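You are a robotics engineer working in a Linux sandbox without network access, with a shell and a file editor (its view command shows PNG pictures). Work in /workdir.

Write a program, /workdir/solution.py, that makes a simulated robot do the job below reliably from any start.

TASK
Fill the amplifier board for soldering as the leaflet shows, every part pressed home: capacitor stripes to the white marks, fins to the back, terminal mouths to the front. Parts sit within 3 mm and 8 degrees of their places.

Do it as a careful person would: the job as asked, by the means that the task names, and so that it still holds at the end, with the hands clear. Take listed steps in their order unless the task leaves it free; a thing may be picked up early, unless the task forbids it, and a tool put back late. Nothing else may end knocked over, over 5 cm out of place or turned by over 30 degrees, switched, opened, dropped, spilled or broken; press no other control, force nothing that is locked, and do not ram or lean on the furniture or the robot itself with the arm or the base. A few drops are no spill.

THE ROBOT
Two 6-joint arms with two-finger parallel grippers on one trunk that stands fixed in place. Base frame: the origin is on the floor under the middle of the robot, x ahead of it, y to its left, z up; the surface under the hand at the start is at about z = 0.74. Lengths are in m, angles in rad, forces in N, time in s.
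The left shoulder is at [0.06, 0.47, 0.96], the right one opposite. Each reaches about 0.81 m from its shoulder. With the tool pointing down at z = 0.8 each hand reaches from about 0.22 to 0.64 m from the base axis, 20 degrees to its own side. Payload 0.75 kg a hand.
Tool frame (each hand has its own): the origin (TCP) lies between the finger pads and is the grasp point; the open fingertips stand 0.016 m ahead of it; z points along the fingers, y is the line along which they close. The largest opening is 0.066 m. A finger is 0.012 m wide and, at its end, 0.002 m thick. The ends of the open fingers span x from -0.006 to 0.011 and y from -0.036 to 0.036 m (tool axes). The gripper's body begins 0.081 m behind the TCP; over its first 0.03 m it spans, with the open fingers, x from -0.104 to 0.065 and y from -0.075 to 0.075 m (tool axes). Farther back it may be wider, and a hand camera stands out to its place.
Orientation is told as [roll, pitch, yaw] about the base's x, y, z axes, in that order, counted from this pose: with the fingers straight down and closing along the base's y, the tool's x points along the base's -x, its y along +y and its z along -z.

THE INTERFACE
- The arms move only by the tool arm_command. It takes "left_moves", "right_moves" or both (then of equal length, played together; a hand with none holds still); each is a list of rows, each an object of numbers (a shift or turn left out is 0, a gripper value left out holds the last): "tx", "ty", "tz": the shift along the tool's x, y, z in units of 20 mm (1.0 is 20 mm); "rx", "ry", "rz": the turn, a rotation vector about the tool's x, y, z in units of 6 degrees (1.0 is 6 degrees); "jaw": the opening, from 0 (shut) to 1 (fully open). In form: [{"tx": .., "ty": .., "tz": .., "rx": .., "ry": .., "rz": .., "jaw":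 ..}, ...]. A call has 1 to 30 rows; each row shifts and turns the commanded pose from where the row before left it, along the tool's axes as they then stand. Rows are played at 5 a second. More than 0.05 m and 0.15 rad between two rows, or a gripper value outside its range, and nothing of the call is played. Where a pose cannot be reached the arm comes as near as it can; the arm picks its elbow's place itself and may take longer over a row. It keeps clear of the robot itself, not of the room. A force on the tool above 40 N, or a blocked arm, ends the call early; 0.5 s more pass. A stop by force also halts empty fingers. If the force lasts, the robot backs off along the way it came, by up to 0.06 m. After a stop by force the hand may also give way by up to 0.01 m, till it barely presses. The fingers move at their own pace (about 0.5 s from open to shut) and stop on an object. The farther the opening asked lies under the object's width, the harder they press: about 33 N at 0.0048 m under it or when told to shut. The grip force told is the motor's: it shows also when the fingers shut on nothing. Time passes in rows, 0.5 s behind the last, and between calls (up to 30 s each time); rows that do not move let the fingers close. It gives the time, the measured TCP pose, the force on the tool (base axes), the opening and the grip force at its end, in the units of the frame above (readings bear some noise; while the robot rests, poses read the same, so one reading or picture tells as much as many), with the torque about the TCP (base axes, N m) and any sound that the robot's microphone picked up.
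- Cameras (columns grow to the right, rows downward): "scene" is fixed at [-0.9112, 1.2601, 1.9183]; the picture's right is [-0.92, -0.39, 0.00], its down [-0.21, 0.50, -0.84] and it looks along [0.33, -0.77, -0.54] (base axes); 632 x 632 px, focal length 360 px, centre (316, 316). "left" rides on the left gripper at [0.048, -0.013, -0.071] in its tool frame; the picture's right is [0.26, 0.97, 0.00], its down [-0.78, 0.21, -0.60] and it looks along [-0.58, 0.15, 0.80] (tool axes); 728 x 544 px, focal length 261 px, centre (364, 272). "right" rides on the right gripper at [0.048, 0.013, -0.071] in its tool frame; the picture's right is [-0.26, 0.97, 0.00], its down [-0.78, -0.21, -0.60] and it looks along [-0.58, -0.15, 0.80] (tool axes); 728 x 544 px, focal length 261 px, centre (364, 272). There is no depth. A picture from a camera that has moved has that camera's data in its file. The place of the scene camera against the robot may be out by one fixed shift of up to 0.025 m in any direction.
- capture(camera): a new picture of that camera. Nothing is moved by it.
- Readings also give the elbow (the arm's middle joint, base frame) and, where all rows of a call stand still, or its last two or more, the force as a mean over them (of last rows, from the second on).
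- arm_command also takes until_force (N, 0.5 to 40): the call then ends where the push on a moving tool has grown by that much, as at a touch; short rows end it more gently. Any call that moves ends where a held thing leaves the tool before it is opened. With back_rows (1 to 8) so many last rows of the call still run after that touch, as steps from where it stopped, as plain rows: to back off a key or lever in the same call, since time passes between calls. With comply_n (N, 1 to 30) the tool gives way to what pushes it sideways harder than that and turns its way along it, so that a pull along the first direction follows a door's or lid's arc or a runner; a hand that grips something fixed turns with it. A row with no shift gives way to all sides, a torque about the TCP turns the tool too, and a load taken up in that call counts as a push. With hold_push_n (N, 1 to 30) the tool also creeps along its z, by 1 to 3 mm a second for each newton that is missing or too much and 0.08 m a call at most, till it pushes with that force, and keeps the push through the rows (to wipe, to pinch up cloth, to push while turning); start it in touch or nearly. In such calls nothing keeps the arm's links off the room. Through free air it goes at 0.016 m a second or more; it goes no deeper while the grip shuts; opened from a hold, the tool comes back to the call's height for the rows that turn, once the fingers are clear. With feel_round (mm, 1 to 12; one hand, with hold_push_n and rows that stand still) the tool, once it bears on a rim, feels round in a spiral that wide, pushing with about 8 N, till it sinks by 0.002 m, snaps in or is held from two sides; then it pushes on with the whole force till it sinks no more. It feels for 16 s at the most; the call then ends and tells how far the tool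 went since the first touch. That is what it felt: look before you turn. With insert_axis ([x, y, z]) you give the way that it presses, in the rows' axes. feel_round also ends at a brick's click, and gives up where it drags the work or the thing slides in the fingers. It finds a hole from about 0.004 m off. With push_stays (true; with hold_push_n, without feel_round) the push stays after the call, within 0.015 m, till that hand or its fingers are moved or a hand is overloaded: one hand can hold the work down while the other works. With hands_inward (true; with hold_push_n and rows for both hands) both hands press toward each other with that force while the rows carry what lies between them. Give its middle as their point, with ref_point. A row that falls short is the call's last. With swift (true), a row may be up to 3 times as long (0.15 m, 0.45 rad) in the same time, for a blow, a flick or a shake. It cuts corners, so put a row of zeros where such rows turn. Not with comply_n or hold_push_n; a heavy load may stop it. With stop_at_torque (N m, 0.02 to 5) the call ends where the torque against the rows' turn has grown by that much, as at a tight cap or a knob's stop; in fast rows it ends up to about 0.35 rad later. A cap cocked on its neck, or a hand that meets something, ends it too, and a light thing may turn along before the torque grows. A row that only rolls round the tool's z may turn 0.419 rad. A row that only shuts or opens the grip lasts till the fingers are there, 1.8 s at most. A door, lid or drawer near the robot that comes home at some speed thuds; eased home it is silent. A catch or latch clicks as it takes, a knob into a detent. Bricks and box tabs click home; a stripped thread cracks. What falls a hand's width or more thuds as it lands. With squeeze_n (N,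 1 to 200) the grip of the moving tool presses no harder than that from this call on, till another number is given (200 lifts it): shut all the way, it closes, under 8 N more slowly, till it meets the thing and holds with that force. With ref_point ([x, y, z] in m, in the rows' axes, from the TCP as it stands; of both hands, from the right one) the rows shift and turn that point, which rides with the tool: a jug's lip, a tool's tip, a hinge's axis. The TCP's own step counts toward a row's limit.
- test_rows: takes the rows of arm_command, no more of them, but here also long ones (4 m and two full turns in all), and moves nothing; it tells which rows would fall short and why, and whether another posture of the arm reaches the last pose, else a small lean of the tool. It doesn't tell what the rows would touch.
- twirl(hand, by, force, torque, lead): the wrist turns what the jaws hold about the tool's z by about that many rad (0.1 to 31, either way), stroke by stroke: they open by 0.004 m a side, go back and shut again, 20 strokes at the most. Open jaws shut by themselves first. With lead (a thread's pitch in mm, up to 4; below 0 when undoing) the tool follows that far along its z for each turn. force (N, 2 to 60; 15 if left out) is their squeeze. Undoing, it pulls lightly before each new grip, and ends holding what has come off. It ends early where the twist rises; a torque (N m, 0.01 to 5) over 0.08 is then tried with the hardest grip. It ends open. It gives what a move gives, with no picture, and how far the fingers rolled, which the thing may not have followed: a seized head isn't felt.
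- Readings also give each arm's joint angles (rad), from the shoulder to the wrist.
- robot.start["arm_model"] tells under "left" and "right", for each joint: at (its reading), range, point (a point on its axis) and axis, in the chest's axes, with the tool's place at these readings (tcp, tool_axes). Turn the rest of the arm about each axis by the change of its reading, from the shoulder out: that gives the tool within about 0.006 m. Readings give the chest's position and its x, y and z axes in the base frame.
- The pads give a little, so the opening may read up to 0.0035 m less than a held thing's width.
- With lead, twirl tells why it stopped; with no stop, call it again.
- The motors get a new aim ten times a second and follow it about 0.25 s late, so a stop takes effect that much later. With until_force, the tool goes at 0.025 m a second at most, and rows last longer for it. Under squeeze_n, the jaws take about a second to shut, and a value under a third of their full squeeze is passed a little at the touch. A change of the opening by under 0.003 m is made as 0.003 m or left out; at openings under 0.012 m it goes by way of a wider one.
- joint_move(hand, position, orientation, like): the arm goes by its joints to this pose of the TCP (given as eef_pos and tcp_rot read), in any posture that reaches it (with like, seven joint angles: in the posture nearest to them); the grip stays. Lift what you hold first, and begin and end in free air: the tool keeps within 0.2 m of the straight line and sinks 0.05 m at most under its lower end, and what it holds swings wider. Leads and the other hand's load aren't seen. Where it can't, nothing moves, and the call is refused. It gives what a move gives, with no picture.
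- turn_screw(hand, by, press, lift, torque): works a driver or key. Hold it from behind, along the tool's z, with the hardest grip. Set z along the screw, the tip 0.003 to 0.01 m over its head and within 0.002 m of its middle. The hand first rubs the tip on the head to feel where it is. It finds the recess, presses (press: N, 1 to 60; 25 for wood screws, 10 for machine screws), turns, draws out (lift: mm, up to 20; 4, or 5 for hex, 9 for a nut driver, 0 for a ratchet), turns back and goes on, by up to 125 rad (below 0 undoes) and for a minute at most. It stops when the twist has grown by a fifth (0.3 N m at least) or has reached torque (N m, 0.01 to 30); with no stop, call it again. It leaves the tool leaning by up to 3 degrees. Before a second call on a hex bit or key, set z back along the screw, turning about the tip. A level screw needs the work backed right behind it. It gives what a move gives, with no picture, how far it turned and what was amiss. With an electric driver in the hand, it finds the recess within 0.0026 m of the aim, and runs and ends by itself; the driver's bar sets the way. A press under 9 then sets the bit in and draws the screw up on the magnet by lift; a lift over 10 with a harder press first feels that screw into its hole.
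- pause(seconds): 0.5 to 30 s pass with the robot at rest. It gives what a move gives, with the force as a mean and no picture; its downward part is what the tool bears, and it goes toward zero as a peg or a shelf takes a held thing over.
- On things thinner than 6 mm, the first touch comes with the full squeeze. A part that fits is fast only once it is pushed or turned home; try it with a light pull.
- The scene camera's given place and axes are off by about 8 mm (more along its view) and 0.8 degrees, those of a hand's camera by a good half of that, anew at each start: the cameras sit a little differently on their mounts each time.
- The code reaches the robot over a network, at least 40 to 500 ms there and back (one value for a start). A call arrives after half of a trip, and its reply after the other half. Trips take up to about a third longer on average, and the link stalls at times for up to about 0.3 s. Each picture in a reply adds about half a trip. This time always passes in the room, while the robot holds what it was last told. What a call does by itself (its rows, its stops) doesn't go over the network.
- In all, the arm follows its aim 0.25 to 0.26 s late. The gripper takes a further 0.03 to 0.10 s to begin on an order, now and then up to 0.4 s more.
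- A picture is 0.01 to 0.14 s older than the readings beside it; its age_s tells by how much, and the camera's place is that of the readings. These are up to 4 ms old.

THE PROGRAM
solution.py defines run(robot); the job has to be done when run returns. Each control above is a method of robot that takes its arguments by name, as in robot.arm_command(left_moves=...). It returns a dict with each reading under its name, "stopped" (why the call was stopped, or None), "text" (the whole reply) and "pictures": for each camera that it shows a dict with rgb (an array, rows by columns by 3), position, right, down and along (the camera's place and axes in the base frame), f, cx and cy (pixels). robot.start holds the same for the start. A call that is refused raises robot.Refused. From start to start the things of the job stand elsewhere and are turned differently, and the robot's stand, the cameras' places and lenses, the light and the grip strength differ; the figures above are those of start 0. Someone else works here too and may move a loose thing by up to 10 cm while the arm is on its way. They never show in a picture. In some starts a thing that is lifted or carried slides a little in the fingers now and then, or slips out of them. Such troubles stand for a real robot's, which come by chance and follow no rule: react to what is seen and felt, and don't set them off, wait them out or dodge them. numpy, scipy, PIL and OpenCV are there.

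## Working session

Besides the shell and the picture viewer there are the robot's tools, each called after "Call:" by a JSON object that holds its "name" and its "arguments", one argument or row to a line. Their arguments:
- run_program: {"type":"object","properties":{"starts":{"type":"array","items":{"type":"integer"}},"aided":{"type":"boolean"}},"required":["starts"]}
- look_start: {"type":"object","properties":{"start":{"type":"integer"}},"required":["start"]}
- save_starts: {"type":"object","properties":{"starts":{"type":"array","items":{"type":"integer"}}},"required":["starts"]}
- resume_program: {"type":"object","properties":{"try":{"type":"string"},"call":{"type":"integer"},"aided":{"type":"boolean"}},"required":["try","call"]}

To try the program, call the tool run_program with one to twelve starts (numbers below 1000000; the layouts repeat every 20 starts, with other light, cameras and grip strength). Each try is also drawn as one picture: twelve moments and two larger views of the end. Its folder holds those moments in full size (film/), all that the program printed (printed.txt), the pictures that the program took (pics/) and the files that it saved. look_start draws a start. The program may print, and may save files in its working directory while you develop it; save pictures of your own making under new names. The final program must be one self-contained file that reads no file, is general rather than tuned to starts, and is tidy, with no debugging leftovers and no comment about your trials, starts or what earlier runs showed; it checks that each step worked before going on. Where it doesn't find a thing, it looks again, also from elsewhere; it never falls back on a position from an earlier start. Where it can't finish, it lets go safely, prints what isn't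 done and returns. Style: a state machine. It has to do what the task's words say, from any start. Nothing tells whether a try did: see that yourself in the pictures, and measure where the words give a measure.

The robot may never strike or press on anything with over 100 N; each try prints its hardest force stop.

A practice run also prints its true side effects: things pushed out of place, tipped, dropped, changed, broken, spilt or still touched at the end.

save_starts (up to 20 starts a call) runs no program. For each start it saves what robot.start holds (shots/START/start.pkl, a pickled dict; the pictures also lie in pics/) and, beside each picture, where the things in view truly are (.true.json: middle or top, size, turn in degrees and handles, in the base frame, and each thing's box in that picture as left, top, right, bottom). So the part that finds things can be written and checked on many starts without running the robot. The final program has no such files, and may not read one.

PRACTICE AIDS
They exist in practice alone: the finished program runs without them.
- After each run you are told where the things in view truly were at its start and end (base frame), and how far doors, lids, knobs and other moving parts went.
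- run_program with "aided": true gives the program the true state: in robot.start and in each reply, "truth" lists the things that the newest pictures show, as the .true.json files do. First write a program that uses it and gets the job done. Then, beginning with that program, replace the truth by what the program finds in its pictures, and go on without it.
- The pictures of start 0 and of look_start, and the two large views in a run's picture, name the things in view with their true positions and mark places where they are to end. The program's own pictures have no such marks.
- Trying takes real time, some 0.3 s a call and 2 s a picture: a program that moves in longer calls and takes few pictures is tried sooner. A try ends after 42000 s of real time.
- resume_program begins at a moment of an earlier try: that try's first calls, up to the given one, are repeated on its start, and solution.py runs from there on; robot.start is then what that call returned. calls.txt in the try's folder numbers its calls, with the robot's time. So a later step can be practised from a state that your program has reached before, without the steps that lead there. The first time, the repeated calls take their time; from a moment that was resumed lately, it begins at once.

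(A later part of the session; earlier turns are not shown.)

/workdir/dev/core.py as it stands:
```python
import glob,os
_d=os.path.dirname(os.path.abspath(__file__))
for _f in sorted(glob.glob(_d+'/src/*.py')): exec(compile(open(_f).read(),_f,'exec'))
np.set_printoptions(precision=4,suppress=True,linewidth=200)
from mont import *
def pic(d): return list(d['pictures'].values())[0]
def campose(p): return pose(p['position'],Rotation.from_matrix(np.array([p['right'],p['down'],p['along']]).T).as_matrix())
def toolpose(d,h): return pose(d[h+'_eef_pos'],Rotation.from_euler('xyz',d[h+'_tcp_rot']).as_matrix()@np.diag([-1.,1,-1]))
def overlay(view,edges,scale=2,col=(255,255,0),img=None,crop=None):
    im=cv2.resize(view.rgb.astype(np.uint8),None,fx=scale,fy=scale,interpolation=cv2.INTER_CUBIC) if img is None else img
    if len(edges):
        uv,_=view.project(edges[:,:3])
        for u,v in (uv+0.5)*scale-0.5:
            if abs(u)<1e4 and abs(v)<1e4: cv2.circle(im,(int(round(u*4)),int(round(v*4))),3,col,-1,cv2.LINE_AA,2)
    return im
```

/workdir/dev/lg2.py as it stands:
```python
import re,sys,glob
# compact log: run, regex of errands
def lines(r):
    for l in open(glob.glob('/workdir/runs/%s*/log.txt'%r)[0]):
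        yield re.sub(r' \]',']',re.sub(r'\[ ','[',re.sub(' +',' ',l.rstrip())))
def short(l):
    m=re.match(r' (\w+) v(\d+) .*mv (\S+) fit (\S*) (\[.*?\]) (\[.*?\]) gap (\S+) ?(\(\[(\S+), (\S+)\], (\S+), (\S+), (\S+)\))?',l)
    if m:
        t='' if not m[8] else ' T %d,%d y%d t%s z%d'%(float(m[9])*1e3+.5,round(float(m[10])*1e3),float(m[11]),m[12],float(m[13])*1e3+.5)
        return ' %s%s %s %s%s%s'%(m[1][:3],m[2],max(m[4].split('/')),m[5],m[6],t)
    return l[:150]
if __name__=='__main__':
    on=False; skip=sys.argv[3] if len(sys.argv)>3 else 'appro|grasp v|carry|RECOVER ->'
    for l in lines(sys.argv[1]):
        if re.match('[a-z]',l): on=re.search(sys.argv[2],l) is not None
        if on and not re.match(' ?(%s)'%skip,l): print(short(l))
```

```bash
cd /workdir/dev; for s in 2 6 10; do echo == $s; python3 lg2.py 024_start$s/ '^fuse' 'RECOVER ->|appro|relea|sink|set_d' 2>&1| cut -c1-150 | head -48; done 2>&1 | head -5; sed -i "s#glob.glob('/workdir/runs/%s\*/log.txt'%r)\[0\]#'/workdir/runs/%s/log.txt'%r#" lg2.py; sed -i "s#return glob.glob('/workdir/runs/%s\*'%r)\[0\]#return '/workdir/runs/'+r#" xv.py;  for s in 2 6 12; do echo == $s; python3 lg2.py 024_start$s '^fuse' 'RECOVER ->|appro|relea|sink|set_d' | cut -c1-150 | head -52; done
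```

```text
== 2
Traceback (most recent call last):
  File "/workdir/dev/lg2.py", line 14, in <module>
    for l in lines(sys.argv[1]):
             ~~~~~^^^^^^^^^^^^^
== 2
fuse [-43. 113.2] [-105.7 45.5] left hd -90 ln 6 h 5 -> board call 59 t 239
 gra27 0.65 [0.3 -0.1 0.1][0. 0.2 -0.1] T 461,48 y-90 t12 z795
 car28 0.69 [0. 0. 0.][-0. 0. -0.1] T 530,116 y-90 t12 z836
 ins29 0.70 [-0. -0. 0.][0. 0. 0.] T 531,114 y-90 t12 z812
 land [0.3 0. 4.5] calls 3 0.3
 inse 5:0.3,0.2,3.5(11) 5:-0.1,0.5,2.8(12) 5:-0.2,0.4,2.6(13) 5:-0.5,0.4,2.3(13) 10:-1.0,0.4,0.4(16) 14:-1.4,0.4,-1.2(17) 18:-3.6,0.1,-7.3(17)
 pre30 0.58 [-2. -0. -1.8][-0. -6.5 -0.] T 531,114 y-90 t13 z795
 ins31 0.62 [-1. 0. 0.8][0.1 -5.8 0.1] T 531,114 y-90 t12 z797
 TROUBLE INSERT the fuse is held so that the hand has no room at its seat call 86
 car32 0.73 [-0.6 0.1 0.8][0.2 -1.2 -0.] T 460,45 y90 t12 z796
 land [0.4 -0.7 3.1] calls 7 2.1/0.8
fuse [-43. 113.2] [-105.1 45.1] left hd 90 ln 6 h 5 -> board call 103 t 361
 gra36 0.54 [0. -0.2 -0.8][0. 0.5 -0.1] T 460,45 y90 t12 z796
 car37 0.63 [0.1 0. -0.1][-0. 0.2 -0.1] T 530,114 y90 t12 z836
 ins38 0.65 [-0. 0. 0.][-0. -0. -0.] T 530,112 y90 t12 z810
 land [0.1 0. 4.] calls 5 0.1
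 inse 5:0.1,0.2,3.1(11) 5:-0.1,0.3,2.8(12) 5:-0.2,0.2,2.7(8) 5:-0.3,0.3,2.6(12) 10:-0.7,0.3,1.6(14) 14:-1.2,0.3,-1.7(17)S
fuse [-43. 62.2] [-105.7 -45.] left hd -90 ln 21 h 6 -> board call 130 t 450
 gra41 0.69 [-0.6 0. -0.2][-0. 0.1 -0.1] T 461,-43 y-90 t12 z795
 car42 0.67 [0. 0. 0.][-0. -0.1 -0.] T 529,66 y-90 t11 z836
 ins43 0.71 [0.1 -0. -0.1][-0. 0. 0.] T 532,64 y-90 t12 z812
 land [-0. -0.4 4.2] calls 3 0.4
 inse 5:0.3,0.3,2.7(13) 5:-0.0,0.2,2.3(13) 5:-0.6,0.0,0.7(10) 10:-1.0,0.0,0.4(14) 14:-2.6,0.0,-2.0(15) 18:-2.6,0.2,-2.8(23)
 pre44 0.62 [-0.7 -0.3 1.][-0.4 -3.6 0.2] T 530,65 y-90 t12 z795
 ins45 0.69 [0.3 0.1 -0.5][0.1 0.2 0.1] T 529,64 y-91 t8 z810
 TROUBLE INSERT the fuse is held so that the hand has no room at its seat call 161
 car46 0.65 [-0.2 0. 0.2][0.1 -0.5 0.1] T 457,47 y-90 t9 z798
 land [-0.2 -0.8 1.1] calls 8 1.3/0.9
fuse [-43. 62.2] [-104.9 44.2] left hd -90 ln 15 h 6 -> board call 179 t 581
 gra50 0.65 [-0.8 -0. -0.1][-0.2 -0.2 -0.9] T 461,44 y-89 t11 z797
 car51 0.68 [0.1 -0. -0.2][0. 0. 0.] T 532,64 y-90 t11 z834
 ins52 0.76 [-0. -0. -0.][0. -0. 0.] T 530,63 y-90 t10 z810
 land [0.6 -0.2 3.4] calls 7 0.9/1.3/0.7
 inse 5:0.4,0.5,2.5(12) 5:-0.0,0.4,0.8(11) 5:-0.2,0.4,0.6(11) 5:-0.4,0.4,0.7(11) 10:-0.6,0.4,0.3(15) 14:-1.3,0.3,-1.9(17) 18:-2.1,0.3,-3.6(22)
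 pre53 0.60 [-1.3 -0.2 -0.6][-0.3 -5.8 -0.1] T 530,66 y-90 t13 z795
 ins54 0.58 [-0.6 0.2 0.4][0.3 -4.3 0.5] T 530,66 y-91 t12 z807
 TROUBLE INSERT the fuse is held so that the hand has no room at its seat call 213
 car55 0.59 [0. -0. -0.1][-0.1 0. 0.1] T 457,44 y-91 t11 z798
 land [-0.4 0.8 2.6] calls 2 0.9
fuse [-43. 62.2] [-103.8 46.3] left hd -90 ln 18 h 6 -> board call 225 t 708
 gra59 0.72 [0. 0. -0.1][-0.1 0.4 -0.3] T 459,48 y-90 t10 z793
 car60 0.73 [0. -0. -0.][0. -0. 0.] T 531,68 y-90 t11 z833
 ins61 0.76 [0. -0. -0.1][0. 0. 0.] T 532,65 y-90 t11 z812
 land [0. 0.2 4.5] calls 10 1.9/0.7/0.2
 inse 5:-0.2,0.3,3.3(7) 5:-0.4,0.4,3.0(11) 5:-0.4,0.4,2.8(11) 5:-0.8,0.3,2.8(12) 10:-1.3,0.1,0.9(14) 14:-2.3,0.3,-3.0(15)S
 exa63 0.65 [0.1 -0.5 0.1][-0.6 -0.7 -0.9] T 490,-210 y-90 t0 z758
 EXAMINE -> CHOOSE 260 home 2
== 6
fuse [-43. 113.2] [-105.7 45.5] left hd -90 ln 9 h 5 -> board call 59 t 245
 gra27 0.56 [2.4 -0. -0.8][-0. 0.2 -0.2] T 456,51 y-90 t10 z785
 TROUBLE GRASP the fuse is held so that the hand has no room at its seat call 74
 car28 0.59 [0. -0. 0.][-0. 0.1 -0.1] T 460,44 y-90 t11 z797
 land [-0.1 1. 1.1] calls 8 1.6/1.1
fuse [-43. 113.2] [-105.3 45.5] left hd -90 ln 9 h 5 -> board call 92 t 324
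 gra32 0.60 [0.3 -0. -1.][-0. 0.6 -0.2] T 456,49 y-90 t10 z785
 car33 0.60 [-0. 0.1 -0.][-0. -0. -0.2] T 534,115 y-90 t11 z839
 ins34 0.60 [0. -0. -0.1][-0. -0. -0.] T 531,111 y-90 t11 z811
 land [0.5 0.1 4.] calls 11 0.6/0.8/0.5
 inse 5:-0.1,0.5,3.8(10) 5:-0.1,0.3,2.9(11) 5:-0.1,0.2,2.8(14) 5:-0.3,0.2,2.7(13) 10:-1.0,0.2,1.3(13) 14:-2.2,0.2,-3.0(16)
 pre35 0.50 [-0.7 -0.1 -1.3][-0.1 -6.7 -0.2] T 531,114 y-90 t13 z795
 ins36 0.60 [-1.3 0.1 1.2][0.2 -6.4 0.1] T 530,114 y-90 t12 z799
 TROUBLE INSERT the fuse is held so that the hand has no room at its seat call 129
 car37 0.67 [0.3 -0.1 -0.5][-0.1 0.6 0.1] T 458,42 y-90 t12 z801
 land [-0. 0.6 0.5] calls 11 2.0/2.9/0.6
fuse [-43. 113.2] [-103.8 42.7] left hd -90 ln 6 h 5 -> board call 151 t 508
 gra41 0.63 [-0.1 -0.1 -0.6][-0.1 0.1 -0.4] T 459,44 y-90 t12 z791
 car42 0.64 [0. 0.1 0.][0. 0. -0.1] T 534,116 y-90 t13 z836
 ins43 0.64 [0. -0. -0.1][-0. 0. -0.] T 533,113 y-90 t14 z813
 land [0.7 0.4 4.4] calls 10 1.8/0.9/0.8
 inse 5:-0.3,0.5,3.0(12) 5:-0.4,0.4,2.7(13) 5:-0.4,0.4,2.5(12) 5:-0.5,0.4,2.6(12) 10:-1.3,0.6,0.1(12)S
fuse [-43. 62.2] [-105.7 -45.] right hd 90 ln 24 h 6 -> [-105. 45.] call 183 t 636
 gra46 0.61 [0.3 0. -1.1][0.1 0. 0.1] T 458,-50 y-89 t11 z790
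 car47 0.62 [-0. -0. -0.][-0. -0. -0.] T 460,43 y-90 t11 z795
 land [0.5 0.9 1.5] calls 10 2.3/1.0
fuse [-43. 62.2] [-104.7 46.5] left hd -90 ln 18 h 6 -> board call 212 t 706
 gra51 0.59 [-0.1 0.1 -0.4][-0.1 0.2 -0.2] T 461,50 y-89 t11 z793
 car52 0.63 [0.1 0. -0.1][0. 0. 0.] T 532,65 y-90 t11 z832
 ins53 0.62 [0.1 -0. -0.1][-0. 0. -0.] T 532,63 y-90 t11 z812
 land [0.2 -0.4 4.7] calls 4 0.5
 inse 5:0.7,0.4,4.0(12) 5:0.6,0.3,3.8(10) 5:0.4,0.3,3.7(10) 5:0.1,0.3,3.4(12) 10:-0.3,0.4,2.9(15) 14:-1.1,0.2,0.4(17) 18:-1.9,0.2,-2.3(21) 22:-2.0,0.2
 pre54 0.57 [-0.8 -0.2 -1.2][-0.3 -6.8 -0.] T 530,64 y-91 t14 z795
 ins55 0.61 [-2.3 0.2 2.4][0.3 -11.2 0.4] T 530,64 y-91 t14 z799
 TROUBLE INSERT the fuse is held so that the hand has no room at its seat call 245
 car56 0.64 [0.9 -0.2 -1.2][-0.2 1.5 -0.2] T 459,47 y-90 t12 z796
 land [-0.4 0.4 3.1] calls 10 2.1/2.2/0.6
fuse [-43. 62.2] [-103.8 44.2] left hd -90 ln 18 h 6 -> board call 266 t 883
 gra60 0.61 [0.1 0. -0.5][-0.1 0.2 -0.3] T 457,47 y-90 t10 z790
 car61 0.63 [-0. 0.1 0.][-0. -0.1 0.] T 531,64 y-91 t10 z833
 ins62 0.60 [0. -0. -0.1][0. 0. -0.] T 531,64 y-91 t11 z811
 land [0.3 -0.4 4.8] calls 7 2.4/0.5
 inse 5:0.4,0.5,4.1(13) 5:0.3,0.4,3.8(12) 5:0.2,0.4,3.8(11) 5:0.1,0.4,3.8(12) 10:-0.5,0.2,2.4(16) 14:-1.5,0.2,-0.3(18) 18:-2.6,0.2,-4.3(19)
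 pre63 0.57 [-1.7 -0.1 -0.9][-0.1 -6.8 0.1] T 530,66 y-91 t14 z795
 ins64 0.55 [-1.2 -0.1 1.2][-0.1 -8.8 0.1] T 529,65 y-91 t14 z805
 TROUBLE INSERT the fuse is held so that the hand has no room at its seat call 302
 car65 0.62 [0.2 -0. -0.2][-0.1 0.3 0.1] T 458,45 y-90 t12 z795
 land [0.5 0.5 0.6] calls 6 1.3/0.7
fuse [-43. 62.2] [-104.6 45.] left hd -90 ln 18 h 6 -> board call 319 t 1064
 gra69 0.62 [-0.1 0.1 -0.4][0.1 0.4 -0.1] T 459,46 y-90 t11 z794
 TROUBLE GRASP the fuse is held so that the hand has no room at its seat call 332
 car70 0.62 [-0. 0. 0.][0. 0. -0.] T 461,45 y-90 t11 z796
== 12
fuse [-43. 113.2] [-105.7 45.4] left hd -90 ln 12 h 5 -> board call 61 t 232
 gra27 0.45 [-0.2 -0. -0.1][0. 0.5 0.1] T 459,47 y-91 t11 z792
 car28 0.55 [-0.1 0.1 0.1][0. -0. -0.1] T 530,116 y-89 t11 z830
 ins29 0.57 [0.1 -0. -0.2][-0. 0.1 -0.1] T 534,111 y-90 t12 z815
 land [0.3 -0.4 4.4] calls 10 1.1/0.5
 inse 5:0.4,0.3,3.9(12) 5:0.3,0.3,3.5(13) 5:0.3,0.3,3.2(12) 5:0.1,0.3,3.0(12) 10:-0.6,0.3,1.5(15) 14:-0.9,0.3,-0.4(18) 18:-2.1,-0.0,-2.9(21)
 pre30 0.55 [-1.4 0. -0.8][0.1 -6.9 -0.1] T 531,113 y-90 t14 z795
 ins31 0.49 [0.9 -0.4 -1.1][-0.6 -2.2 -0.6] T 529,113 y-90 t13 z802
 TROUBLE INSERT the fuse is held so that the hand has no room at its seat call 99
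 car32 0.62 [-1.9 0.3 2.][0.6 -5.3 0.8] T 462,46 y89 t11 z796
 land [-0.2 -1.1 5.6] calls 12 2.5/1.0/1.1
fuse [-43. 113.2] [-105. 44.3] left hd 90 ln 12 h 5 -> board call 122 t 383
 gra36 0.44 [0.1 -0.1 -0.7][-0.1 -0.4 -0.2] T 458,46 y90 t12 z795
 car37 0.51 [0.2 0. -0.5][-0. 0.5 -0.1] T 530,116 y90 t12 z833
 ins38 0.53 [-0. 0. 0.1][-0. -0. -0.] T 529,113 y90 t12 z808
 land [-0.2 -0.1 4.8] calls 17 1.1/0.8/0.8/0.2
 inse 5:0.2,-0.2,4.4(12) 5:-0.1,-0.1,3.8(13) 5:-0.1,-0.1,3.7(11) 5:-0.2,-0.1,3.6(10) 10:-0.5,-0.1,3.4(14) 14:-1.2,-0.4,1.5(16) 18:-2.8,-0.7,-3.8(17)
 pre39 0.42 [-1.7 0.3 -1.9][0.3 -5.3 -1.1] T 528,114 y90 t14 z795
 ins40 0.44 [0.8 -0.7 -0.4][-1. -5. 0.2] T 525,114 y90 t16 z797
 TROUBLE INSERT the fuse is held so that the hand has no room at its seat call 165
 car41 0.55 [-1.9 0.4 1.7][0.7 -4.5 0.8] T 459,46 y-91 t14 z796
 land [0.3 0.8 1.2] calls 5 0.9
fuse [-43. 113.2] [-103.5 43.9] left hd -90 ln 9 h 5 -> board call 181 t 556
 gra45 0.47 [-0.6 -0. -0.5][-0.1 -0.2 -0.5] T 457,44 y-90 t12 z796
 car46 0.56 [0. 0.1 -0.][0.1 0.1 -0.1] T 525,117 y-89 t12 z835
 ins47 0.54 [0.1 -0. -0.1][-0. 0.1 -0.1] T 526,114 y-89 t13 z812
 land [0.1 -0.3 4.3] calls 8 1.1/0.3
 inse 5:0.4,-0.0,3.8(14) 5:0.5,-0.1,3.5(13) 5:0.4,-0.1,3.3(12) 5:0.0,-0.0,2.9(13) 10:-0.4,-0.1,2.5(16) 14:-1.0,-0.3,-0.1(18) 18:-1.8,-0.5,-1.5(18) 22:
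 pre48 0.49 [-0.9 0. -1.8][-0. -5.3 -0.1] T 525,114 y-89 t13 z795
 ins49 0.51 [0.2 -0.4 -0.4][-0.6 -5.2 -0.4] T 522,115 y-90 t14 z798
 TROUBLE INSERT the fuse is held so that the hand has no room at its seat call 216
 car50 0.61 [-1.5 0.2 1.8][0.3 -4.5 1.2] T 460,41 y-91 t11 z796
 TROUBLE CARRY the fuse is held so that the hand has no room at its seat call 220
 car51 0.61 [-0.1 0.1 0.1][0.2 -0.3 -0.1] T 459,43 y90 t10 z800
 land [-0.6 0.2 2.4] calls 7 2.5/0.7
fuse [-43. 113.2] [-105. 44.8] left hd 90 ln 9 h 5 -> board call 238 t 711
 gra55 0.48 [0.5 -0.1 -1.3][-0. -0.2 0.] T 457,46 y90 t12 z794
 car56 0.43 [0. 0.1 -0.][-0. -0. -0.1] T 523,117 y91 t12 z835
 ins57 0.52 [-0. 0. 0.][-0. -0.1 -0.1] T 525,114 y91 t11 z812
 land [-0.2 -0.4 5.5] calls 5 0.5
 inse 5:0.5,-0.5,4.7(11) 5:0.5,-0.5,4.3(12) 5:-0.2,-0.5,4.4(11) 5:-0.3,-0.5,4.3(11) 10:-0.6,-0.6,4.1(15) 14:-1.1,-0.7,1.6(17) 18:-2.1,-0.6,-1.8(19) 22
 pre58 0.52 [-0.5 -0.5 -4.1][-0.8 -5.4 -0.6] T 522,115 y91 t14 z795
 ins59 0.47 [-1.3 0.1 1.5][0.2 -2.9 -0.3] T 521,115 y91 t14 z796
 TROUBLE INSERT the fuse is held so that the hand has no room at its seat call 269
 car60 0.56 [-0.3 0.1 0.5][0.1 -1. 0.7] T 460,42 y89 t12 z796
 land [-0.3 0.4 2.4] calls 5 0.5
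fuse [-43. 113.2] [-104.7 43.4] left hd 90 ln 9 h 5 -> board call 285 t 837
 gra64 0.43 [0.7 -0.2 -0.7][-0. 0.9 -0.1] T 457,45 y90 t12 z797
 car65 0.50 [0.1 0.1 -0.1][-0. -0.2 -0.] T 521,118 y92 t12 z834
 ins66 0.53 [0. 0. -0.1][-0. 0.1 -0.1] T 521,115 y91 t11 z809
 land [-0.3 -0.1 5.3] calls 2 0.3
 inse 5:0.0,-0.3,4.9(10) 5:0.1,-0.1,4.5(13) 5:-0.1,-0.2,4.3(13) 5:-0.2,-0.1,4.2(13) 10:-0.4,-0.6,3.6(16) 14:-1.2,-0.5,1.0(17) 18:-2.7,-0.7,-4.3(24)
```

```bash
cd /workdir; ls; ls dev dev/src; wc -l dev/src/*; cat dev/src/00_head* dev/src/10_geom*
```

```text
dev
log.txt
pics
runs
shots
solution.py
start0
dev:
ba1.py
ba2.py
ba3.py
ba4.py
cl.py
core.py
dbg.py
e1.py
e2.py
e3.py
e4.py
e5.py
e6.py
e7.py
ed.py
em1.py
fing.pkl
fing.py
fing2.py
hm.py
hook.py
id1.py
kin.py
kk.py
lg.sh
lg2.py
lib0.py
mk.sh
mont.py
obs1.pkl
obs2.pkl
old
pa.py
pcb_ortho.png
pl1.py
pl2.py
pl3.py
plot.py
pm0.py
poses1.pkl
pv.py
rp.py
rp1.py
rp2.py
rs.py
rs2.py
rs3.py
sh1.py
sh2.py
src
st1.py
st2.py
st3.py
st4.py
st5.py
t1.py
t10.py
t11.py
t12.py
t13.py
t14.py
t15.py
t16.py
t17.py
t2.py
t3.py
t4.py
t5.py
t6.py
t7.py
t8.py
t9.py
vis0.py
wm.pkl
wm0.py
x1.py
x2.py
x3.py
x4.py
x5.py
x5lib.py
x6.py
x7.py
x8.py
xlib.py
xv.py

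dev/src:
00_head.py
10_geom.py
20_edges.py
30_things.py
40_arm.py
50_sight.py
60_grips.py
70_hands.py
80_job.py
    11 dev/src/00_head.py
    54 dev/src/10_geom.py
   289 dev/src/20_edges.py
   226 dev/src/30_things.py
   323 dev/src/40_arm.py
   280 dev/src/50_sight.py
   215 dev/src/60_grips.py
   234 dev/src/70_hands.py
   379 dev/src/80_job.py
  2011 total
"""Fill the amplifier board as the leaflet shows."""
from enum import Enum, auto
from functools import lru_cache, partial

import cv2
import numpy as np
from scipy import ndimage
from scipy.optimize import linear_sum_assignment
from scipy.spatial import ConvexHull
from scipy.spatial.transform import Rotation

# ---------------------------------------------------------------- geometry

MM = 0.001
DEG = np.pi / 180
EX, EY, EZ = np.eye(3)


def rot(vector):
    return cv2.Rodrigues(np.asarray(vector, float))[0]


def rotvec(matrix):
    return Rotation.from_matrix(matrix).as_rotvec()


def pose(place=(0, 0, 0), axes=None):
    result = np.eye(4)
    result[:3, 3] = place
    if axes is not None:
        result[:3, :3] = axes
    return result


def inv(frame):
    return pose(-frame[:3, :3].T @ frame[:3, 3], frame[:3, :3].T)


def apply(frame, points):
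    return np.asarray(points, float) @ frame[:3, :3].T + frame[:3, 3]


def nudged(frame, step):
    """The frame shifted by step[:3] and turned about its origin by step[3:], in the parent's axes."""
    return pose(frame[:3, 3] + step[:3], rot(step[3:]) @ frame[:3, :3])


def raised(frame, height):
    return pose(frame[:3, 3] + height * EZ, frame[:3, :3])


def difference(frame, other):
    """The step that nudges other into frame."""
    return np.r_[frame[:3, 3] - other[:3, 3], rotvec(frame[:3, :3] @ other[:3, :3].T)]


def spread(shift, turn):
    """A covariance for a pose from the standard deviations of its shift and turn."""
    return np.diag(np.r_[np.ones(3) * shift, np.ones(3) * turn] ** 2)


def unit(vector):
    return vector / np.maximum(np.linalg.norm(vector, axis=-1, keepdims=True), 1e-12)
```

```bash
cd /workdir/dev; cat src/80_job*
```

```text
# ---------------------------------------------------------------- the job

class State(Enum):
    SURVEY = auto()         # find the tray and the board, and learn how the arms truly move
    STOCK = auto()          # find the parts
    CHOOSE = auto()         # plan the next carry
    EXAMINE = auto()        # make sure which way round a part stands
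    APPROACH = auto()       # look at the part from close by
    GRASP = auto()
    CARRY = auto()
    SET_DOWN = auto()       # on the tray, for a new grip
    INSERT = auto()         # set the pins into their holes
    PRESS = auto()
    RELEASE = auto()
    PUSH = auto()           # with the fingertips, where the grip couldn't press the part home
    RECOVER = auto()
    LAY_DOWN = auto()       # let go of a part that no seat takes
    INSPECT = auto()
    FINISH = auto()
    DONE = auto()


class Job:
    """The state machine. Each state is the method of its name and returns the next state."""
    TRIES = 8           # failures after which a place is left as it is
    PATIENCE = 25       # troubles without progress after which the job is given up
    GRIP_FORCES, PUSH_FORCES = (5, 10, 14, 18, 22, 26), (5, 10, 15, 19, 23, 26, 29, 32)

    def __init__(self, robot):
        self.scene = Scene(robot)
        self.workers = [Worker(self.scene, arm) for arm in self.scene.arms]
        self.places = [Place(*place) for step in LEAFLET for place in step]
        self.place, self.worker, self.errand = self.places[0], self.workers[0], None
        self.searches = self.inspections = self.troubles = 0

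    def run(self):
        state = State.SURVEY
        while state is not State.DONE:
            try:
                state = getattr(self, state.name.lower())()
            except (Trouble, self.scene.robot.Refused, np.linalg.LinAlgError) as trouble:
                print(f"{state.name.lower()}: {trouble}")
                state = self.after_trouble(state)
        left = [place.kind.name for place in self.places if not place.home]
        print(f"Not pressed home: {', '.join(left)}." if left else "All parts are pressed home.")

    def after_trouble(self, state):
        self.troubles += 1
        self.place.failures += state is not State.INSPECT
        if state is State.FINISH:
            return State.DONE
        if self.troubles < self.PATIENCE and state is not State.SURVEY:
            return State.RECOVER
        return State.LAY_DOWN if self.worker.held and state is not State.LAY_DOWN else State.FINISH

    def use(self, arm):
        """Make this arm the one at work; the other one stands by."""
        for worker in self.workers:
            if worker.arm is not arm:
                worker.stand_by()
        self.worker = self.workers[self.scene.arms.index(arm)]
        return self.worker

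    def loose_parts(self, kind):
        seated = [place.part for place in self.places]
        return [part for part in self.scene.parts if part.kind is kind and part not in seated]

    def open_places(self):
        return [place for place in self.places if not place.home and place.failures < self.TRIES]

    def forget(self, part):
        """A part isn't where it was thought to be."""
        self.scene.parts.remove(part)
        for place in self.places:
            if place.part is part:
                place.part, place.home = None, False

    # finding things

    def survey(self):
        scene = self.scene
        for arm in scene.arms:
            worker, side = self.use(arm), arm.side
            worker.find_fixtures()
            for x, y, z, heading, lean, opening in ((-15, 200, 150, 0, 10, 66), (-45, 100, 120, -25, 20, 40), (-5, 0, 120, -40, 42, 20),
                                                    (-85, 30, 120, -50, 20, 66), (-45, 140, 120, -90, 0, 66), (-15, 280, 120, 60, 0, 40)):
                if worker.visit(scene.tray.frame, mm(x, side * y, z), side * heading, lean, opening * MM):
                    scene.look(arm, fingers=True)
        scene.calibration.settle()
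        return State.STOCK

    def stock(self):
        scene = self.scene
        x, y, heading = ((0, 0, 0), (-20, 35, 15), (15, -30, -20))[self.searches % 3]
        self.searches += 1
        found = []
        for arm in sorted(scene.arms, key=lambda arm: arm is not self.worker.arm):
            worker, side, views = self.use(arm), arm.side, []
            for row, along in ((-100, 315), (-40, 315), (20, 315), (20, 245), (-40, 245), (-100, 245), (-120, 60)):
                if worker.visit(scene.tray.frame, mm(row + x, side * (along + y), 103), side * heading):
                    views.append(worker.look())
            found += scene.find_parts(views, side)
        scene.take_stock(found)
        return State.CHOOSE

    def look_closely(self, part, doubt=STANDING):
        """Look at a part from the front until it is seen and its way round is sure. Returns whether it is seen."""
        worker = self.use(min(self.scene.arms, key=lambda arm: np.linalg.norm(arm.shoulder - part.where[:3, 3])))
        seen = False
        for x, y, heading in ((-15, 0, 0), (-40, 20, -20), (-5, -20, 25)):
            if worker.visit(pose(part.where[:3, 3]), mm(x, y * worker.arm.side, 75), heading * worker.arm.side, 20):
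                seen |= worker.spot(part, doubt)
            if seen and part.facing >= SURE:
                break
        return seen

    def examine(self):
        part = self.errand.part
        if not self.look_closely(part):
            self.forget(part)
            raise Trouble(f"the {part.kind.name} isn't where it was")
        if part.facing < SURE:
            raise Trouble(f"it isn't clear which way round the {part.kind.name} stands")
        return State.CHOOSE

    # one part's way

    def choose(self):
        if not self.open_places():
            return State.INSPECT
        place = self.place = self.open_places()[0]
        if place.part:
            return State.PUSH
        parts = self.loose_parts(place.kind)
        places = [other for other in self.open_places() if other.kind is place.kind and other.part is None]
        self.errand = next_errand(self.scene, places, parts) if parts else None
        if self.errand is None:
            place.failures += 2
            return State.STOCK
        return State.APPROACH if self.errand.part.facing >= SURE else State.EXAMINE

    def approach(self):
        part, grip, worker = self.errand.part, self.errand.grip, self.use(self.errand.arm)
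        worker.travel(raised(part.where @ grip.tool, self.hover()), self.planner().widest_opening(worker.arm, grip))
        if not worker.spot(part) and not self.look_closely(part):
            self.forget(part)
            raise Trouble(f"the {part.kind.name} isn't where it was")
        step = difference(raised(part.where @ grip.tool, self.hover()), worker.arm.tool)
        if np.linalg.norm(step[:3]) > 20 * MM or np.linalg.norm(step[3:]) > 10 * DEG or part.facing < SURE:
            self.place.failures += 1
            return State.CHOOSE
        return State.GRASP

    def planner(self):
        return Planner(self.scene, self.errand.part)

    def hover(self):
        return self.planner().hover(self.errand.grip)

    def grasp(self):
        part, grip, worker, arm = self.errand.part, self.errand.grip, self.worker, self.errand.arm
        part.failed_grips.append(grip)      # until it has worked
        goal, top = part.where @ grip.tool, part.kind.height - apply(grip.tool, Hand.PAD)[2]
        worker.trim(raised(goal, top + 19 * MM), Hand.PAD, 1.5 * MM, 4 * MM)
        if top > 8 * MM:
            worker.go(raised(goal, top - 4 * MM), 6 * MM)
            if worker.miss(goal, Hand.PAD)[2] > top + 2 * MM:
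                raise Trouble(f"a finger stands on the {part.kind.name}")
        worker.go(goal, 6 * MM)
        miss = worker.trim(goal, Hand.PAD, 1.0 * MM, 1.5 * MM)
        if np.hypot(*miss[:2]) > 2.5 * MM or miss[2] > 3 * MM:
            raise Trouble(f"the fingers don't get down to the {part.kind.name}")
        arm.play([], 0, still=1)
        if not -5 * MM < arm.gap - grip.width < 2 * MM or arm.gap < 2 * MM:
            raise Trouble(f"the fingers don't hold the {part.kind.name} as planned")
        worker.gap_at_grasp = max(arm.gap, grip.width - 1.4 * MM)
        part.give(arm, part.where)
        part.relative[1, 3] -= apply(part.relative, apply(grip.tool, Hand.PAD))[1]      # the fingers have centred it
        if part is self.place.part:
            return State.PRESS
        worker.doubt_hold(0.8 * MM, 2 * DEG)
        worker.rise(12 * MM, 4 * MM)
        worker.rise(self.hover() - 12 * MM)
        self.check_grip()
        return State.CARRY

    def true_grip(self):
        return Grip(inv(self.errand.part.relative), self.errand.arm.gap + 1 * MM)

    def check_grip(self):
        """Look how the part is held. For the board it has to be seen, and held so that the hand has room there."""
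        errand = self.errand
        seen = self.worker.check_held()
        if errand.fixture is self.scene.board and not seen:
            raise Trouble(f"the {errand.part.kind.name} isn't seen between the fingers")
        if self.planner().room(errand.arm, self.true_grip(), errand.goal) < (-0.5 if errand.fixture is self.scene.board else -3.5) * MM:
            raise Trouble(f"the {errand.part.kind.name} is held so that the hand has no room at its seat")

    def carry(self):
        errand = self.errand
        self.worker.travel(raised(errand.goal @ inv(errand.part.relative), self.hover()))
        self.check_grip()
        return State.INSERT if errand.fixture is self.scene.board else State.SET_DOWN

    def land(self, aside, leeway):
        """Look at the part just over its seat, twice where its hold is in doubt, and land it there or so much aside."""
        errand, worker = self.errand, self.worker
        for height in mm(12, 20, 12):
            worker.go(raised(errand.goal @ inv(errand.part.relative), errand.part.kind.depth + height), 8 * MM)
            self.check_grip()
            if len(worker.views) > 1:
                break
        worker.land_held(pose(aside) @ errand.goal, leeway)

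    def set_down(self):
        errand = self.errand
        rest = errand.seat.copy()
        rest[0, 3] = max(rest[0, 3], Tray.FRONT * MM)
        for low_enough in mm(2.5, 2.5, 3, 3.5, 4):
            self.land(np.zeros(3), mm(0.65, 3))
            if self.worker.sink(errand.fixture.frame @ rest) < low_enough:
                errand.part.give(errand.fixture, errand.fixture.frame @ rest)
                errand.part.set_downs += 1
                return State.RELEASE
            self.worker.doubt_hold(1.5 * MM, 3 * DEG)
        raise Trouble(f"the {errand.part.kind.name} doesn't go into its slot")

    def aim(self):
        """The shift from where the seat seems to be to where this try's landing is meant to be."""
        closing = unit(self.errand.arm.tool[:3, 1] * (1, 1, 0))
        return self.errand.part.kind.landings[self.errand.landings] @ (np.cross(closing, EZ), closing)

    def insert(self):
        errand = self.errand
        if errand.landings == len(errand.part.kind.landings):
            errand.part.facing = 0.0
            raise Trouble(f"the {errand.part.kind.name} doesn't go in")
        self.land(self.aim(), errand.part.kind.leeway)
        return State.PRESS

    def press(self):
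        """Press the part in between the fingers. A fuse lands with one end on a clip's end stop and is drawn off that, against the other one."""
        errand, worker, place, board = self.errand, self.worker, self.place, self.scene.board
        part, arm = errand.part, errand.arm
        forces = [force for force in self.GRIP_FORCES if force <= errand.grip.firmness]
        arm.sounds = ""
        gave_way = worker.press(pose(self.aim()) @ errand.goal, forces, -2 * MM * unit(self.aim()) * (part.kind is FUSE), arm.snapped)
        errand.landings += 1
        if not arm.snapped():
            part.give(arm, raised(part.where, max(1 * MM - (inv(errand.goal) @ part.where)[2, 3], 0)))     # the fingers may have slid down on it
            worker.doubt_hold(2 * MM, 4 * DEG)
            seen, relative = worker.check_held(), inv(board.frame) @ part.where
            level = abs(relative[2, 1]) < (1.5 if part.kind is FUSE else 10) * DEG
            if gave_way and seen and level and place.height_of(relative) < 0.6 * part.kind.depth:
                place.part = part
        if arm.snapped():
            self.note_home(part, errand.seat)
        elif place.part is part:
            place.failures += 1
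            part.give(board, part.where)
        return State.RELEASE if place.part is part else State.INSERT

    def note_home(self, part, seat):
        self.place.part, self.place.home, self.troubles = part, True, 0
        part.give(self.scene.board, self.scene.board.frame @ seat)

    def release(self):
        part, worker = self.errand.part, self.worker
        part.failed_grips.clear()
        worker.open()
        worker.rise(self.hover())
        self.check_standing(part, LEANING if self.place.part is part else STANDING)
        return State.CHOOSE

    def check_standing(self, part, doubt):
        """Look whether a part stands where it was left."""
        if not self.worker.spot(part, doubt) and not self.look_closely(part, doubt) and not self.place.home:
            self.forget(part)
            raise Trouble(f"the {part.kind.name} isn't seen where it was left")

    def push(self):
        """Push a part home that stands in its holes: by turns with the fingertips on its top and with a new grip."""
        place, part, board = self.place, self.place.part, self.scene.board
        seat, by_grip = place.seat_for(part.relative), place.pushes % 3 == (0 if part.kind is TRANSISTOR else 2)
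        place.pushes += 1
        if by_grip and part.kind is FUSE:       # it has to be lifted off the end stop
            place.part = None
            return State.CHOOSE
        goal, planner = board.frame @ seat, Planner(self.scene, part)
        options = planner.options(upright_grips(part.kind) if by_grip else pushes(part.kind), [goal], PRESS_SPARE)
        if not options:
            raise Trouble(f"the fingers can't get at the {part.kind.name}")
        _, arm, grip, _ = options[min(2 * (place.pushes - 1), len(options) - 1)]
        self.errand, worker = Errand(part, arm, grip, board, seat), self.use(arm)
        worker.travel(raised(goal @ grip.tool, self.hover()), planner.widest_opening(arm, grip) if by_grip else grip.opening)
        self.check_standing(part, LEANING)
        if by_grip:
            part.give(board, raised(goal, np.clip((inv(goal) @ part.where)[2, 3], 0, part.kind.depth)))        # the fingers will set it upright
            return State.GRASP
        arm.sounds = ""
        force = worker.push(goal @ grip.tool, self.PUSH_FORCES, (apply(part.where, part.kind.top) - apply(goal, part.kind.top)) * (1, 1, 0), arm.snapped)
        worker.rise(self.hover())
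        if arm.snapped():
            self.note_home(part, seat)
        self.check_standing(part, LEANING)
        if not place.home and (force < 26 or place.height_of(part.relative) > 0.8 * MM):
            raise Trouble(f"the {part.kind.name} isn't home")
        self.note_home(part, seat)
        return State.CHOOSE

    # when things go wrong

    def recover(self):
        """Get clear, find the tray and the board again if they are lost, and bring a held part back to the tray."""
        worker, scene = self.worker, self.scene
        worker.arm.play([], still=2)
        if worker.held and worker.arm.gap < 2 * MM:
            self.forget(worker.held)
        if worker.held and worker.held is self.place.part:      # pulling it out would tear the board from its holder
            worker.held.give(scene.board, worker.held.where)
        if not worker.held:
            worker.open()
        worker.get_clear()
        if scene.tray.lost or scene.board.lost:
            worker.find_fixtures()
        if not worker.held:
            return State.CHOOSE
        if self.place.failures > self.TRIES + 2:
            return State.LAY_DOWN
        errand = Planner(scene, worker.held).way_back(worker.arm, self.true_grip())
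        self.errand = errand or self.errand
        return State.CARRY if errand else State.LAY_DOWN

    def lay_down(self):
        """Lower the held part onto a bare stretch of the tray and let go."""
        worker, tray = self.worker, self.scene.tray.frame
        part, arm = worker.held, worker.arm
        if not worker.visit(tray, mm(-115, arm.side * 130, 90)):
            raise Trouble("there is no place to lay the part down")
        lowest = min(apply(part.where, part.kind.skin)[:, 2].min(), apply(arm.tool, Hand.TIP)[2])
        worker.rise(tray[2, 3] - lowest)
        self.forget(part)
        worker.open()
        worker.get_clear()
        return State.CHOOSE if self.troubles < self.PATIENCE else State.FINISH

    # the end

    def inspect(self):
        """Look the board over; what isn't seen home is taken up again."""
        scene, views = self.scene, []
        self.inspections += 1
        if self.inspections > 3:
            return State.FINISH
        for arm in sorted(scene.arms, key=lambda arm: arm is not self.worker.arm):
            worker = self.use(arm)
            for x, y, heading in ((-50, 120, 0), (10, 100, -20), (-40, 40, -20)):
                if worker.visit(scene.board.frame, mm(x, arm.side * y, 85), arm.side * heading, 20):
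                    views.append(worker.look())
        for place in self.places:
            part = place.part
            if part and not (scene.spot(scene.nearest_views(views, part.where), part, LEANING) and place.height_of(part.relative) < 2.5 * MM):
                part.give(scene.board, scene.board.frame @ place.seat_for(part.relative))
                if not self.look_closely(part, LEANING):
                    self.forget(part)
                elif place.height_of(part.relative) > 2.5 * MM:
                    place.home = False
        return State.CHOOSE if self.open_places() else State.FINISH

    def finish(self):
        for worker in self.workers:
            worker.stand_by()
        return State.DONE


def run(robot):
    Job(robot).run()
```

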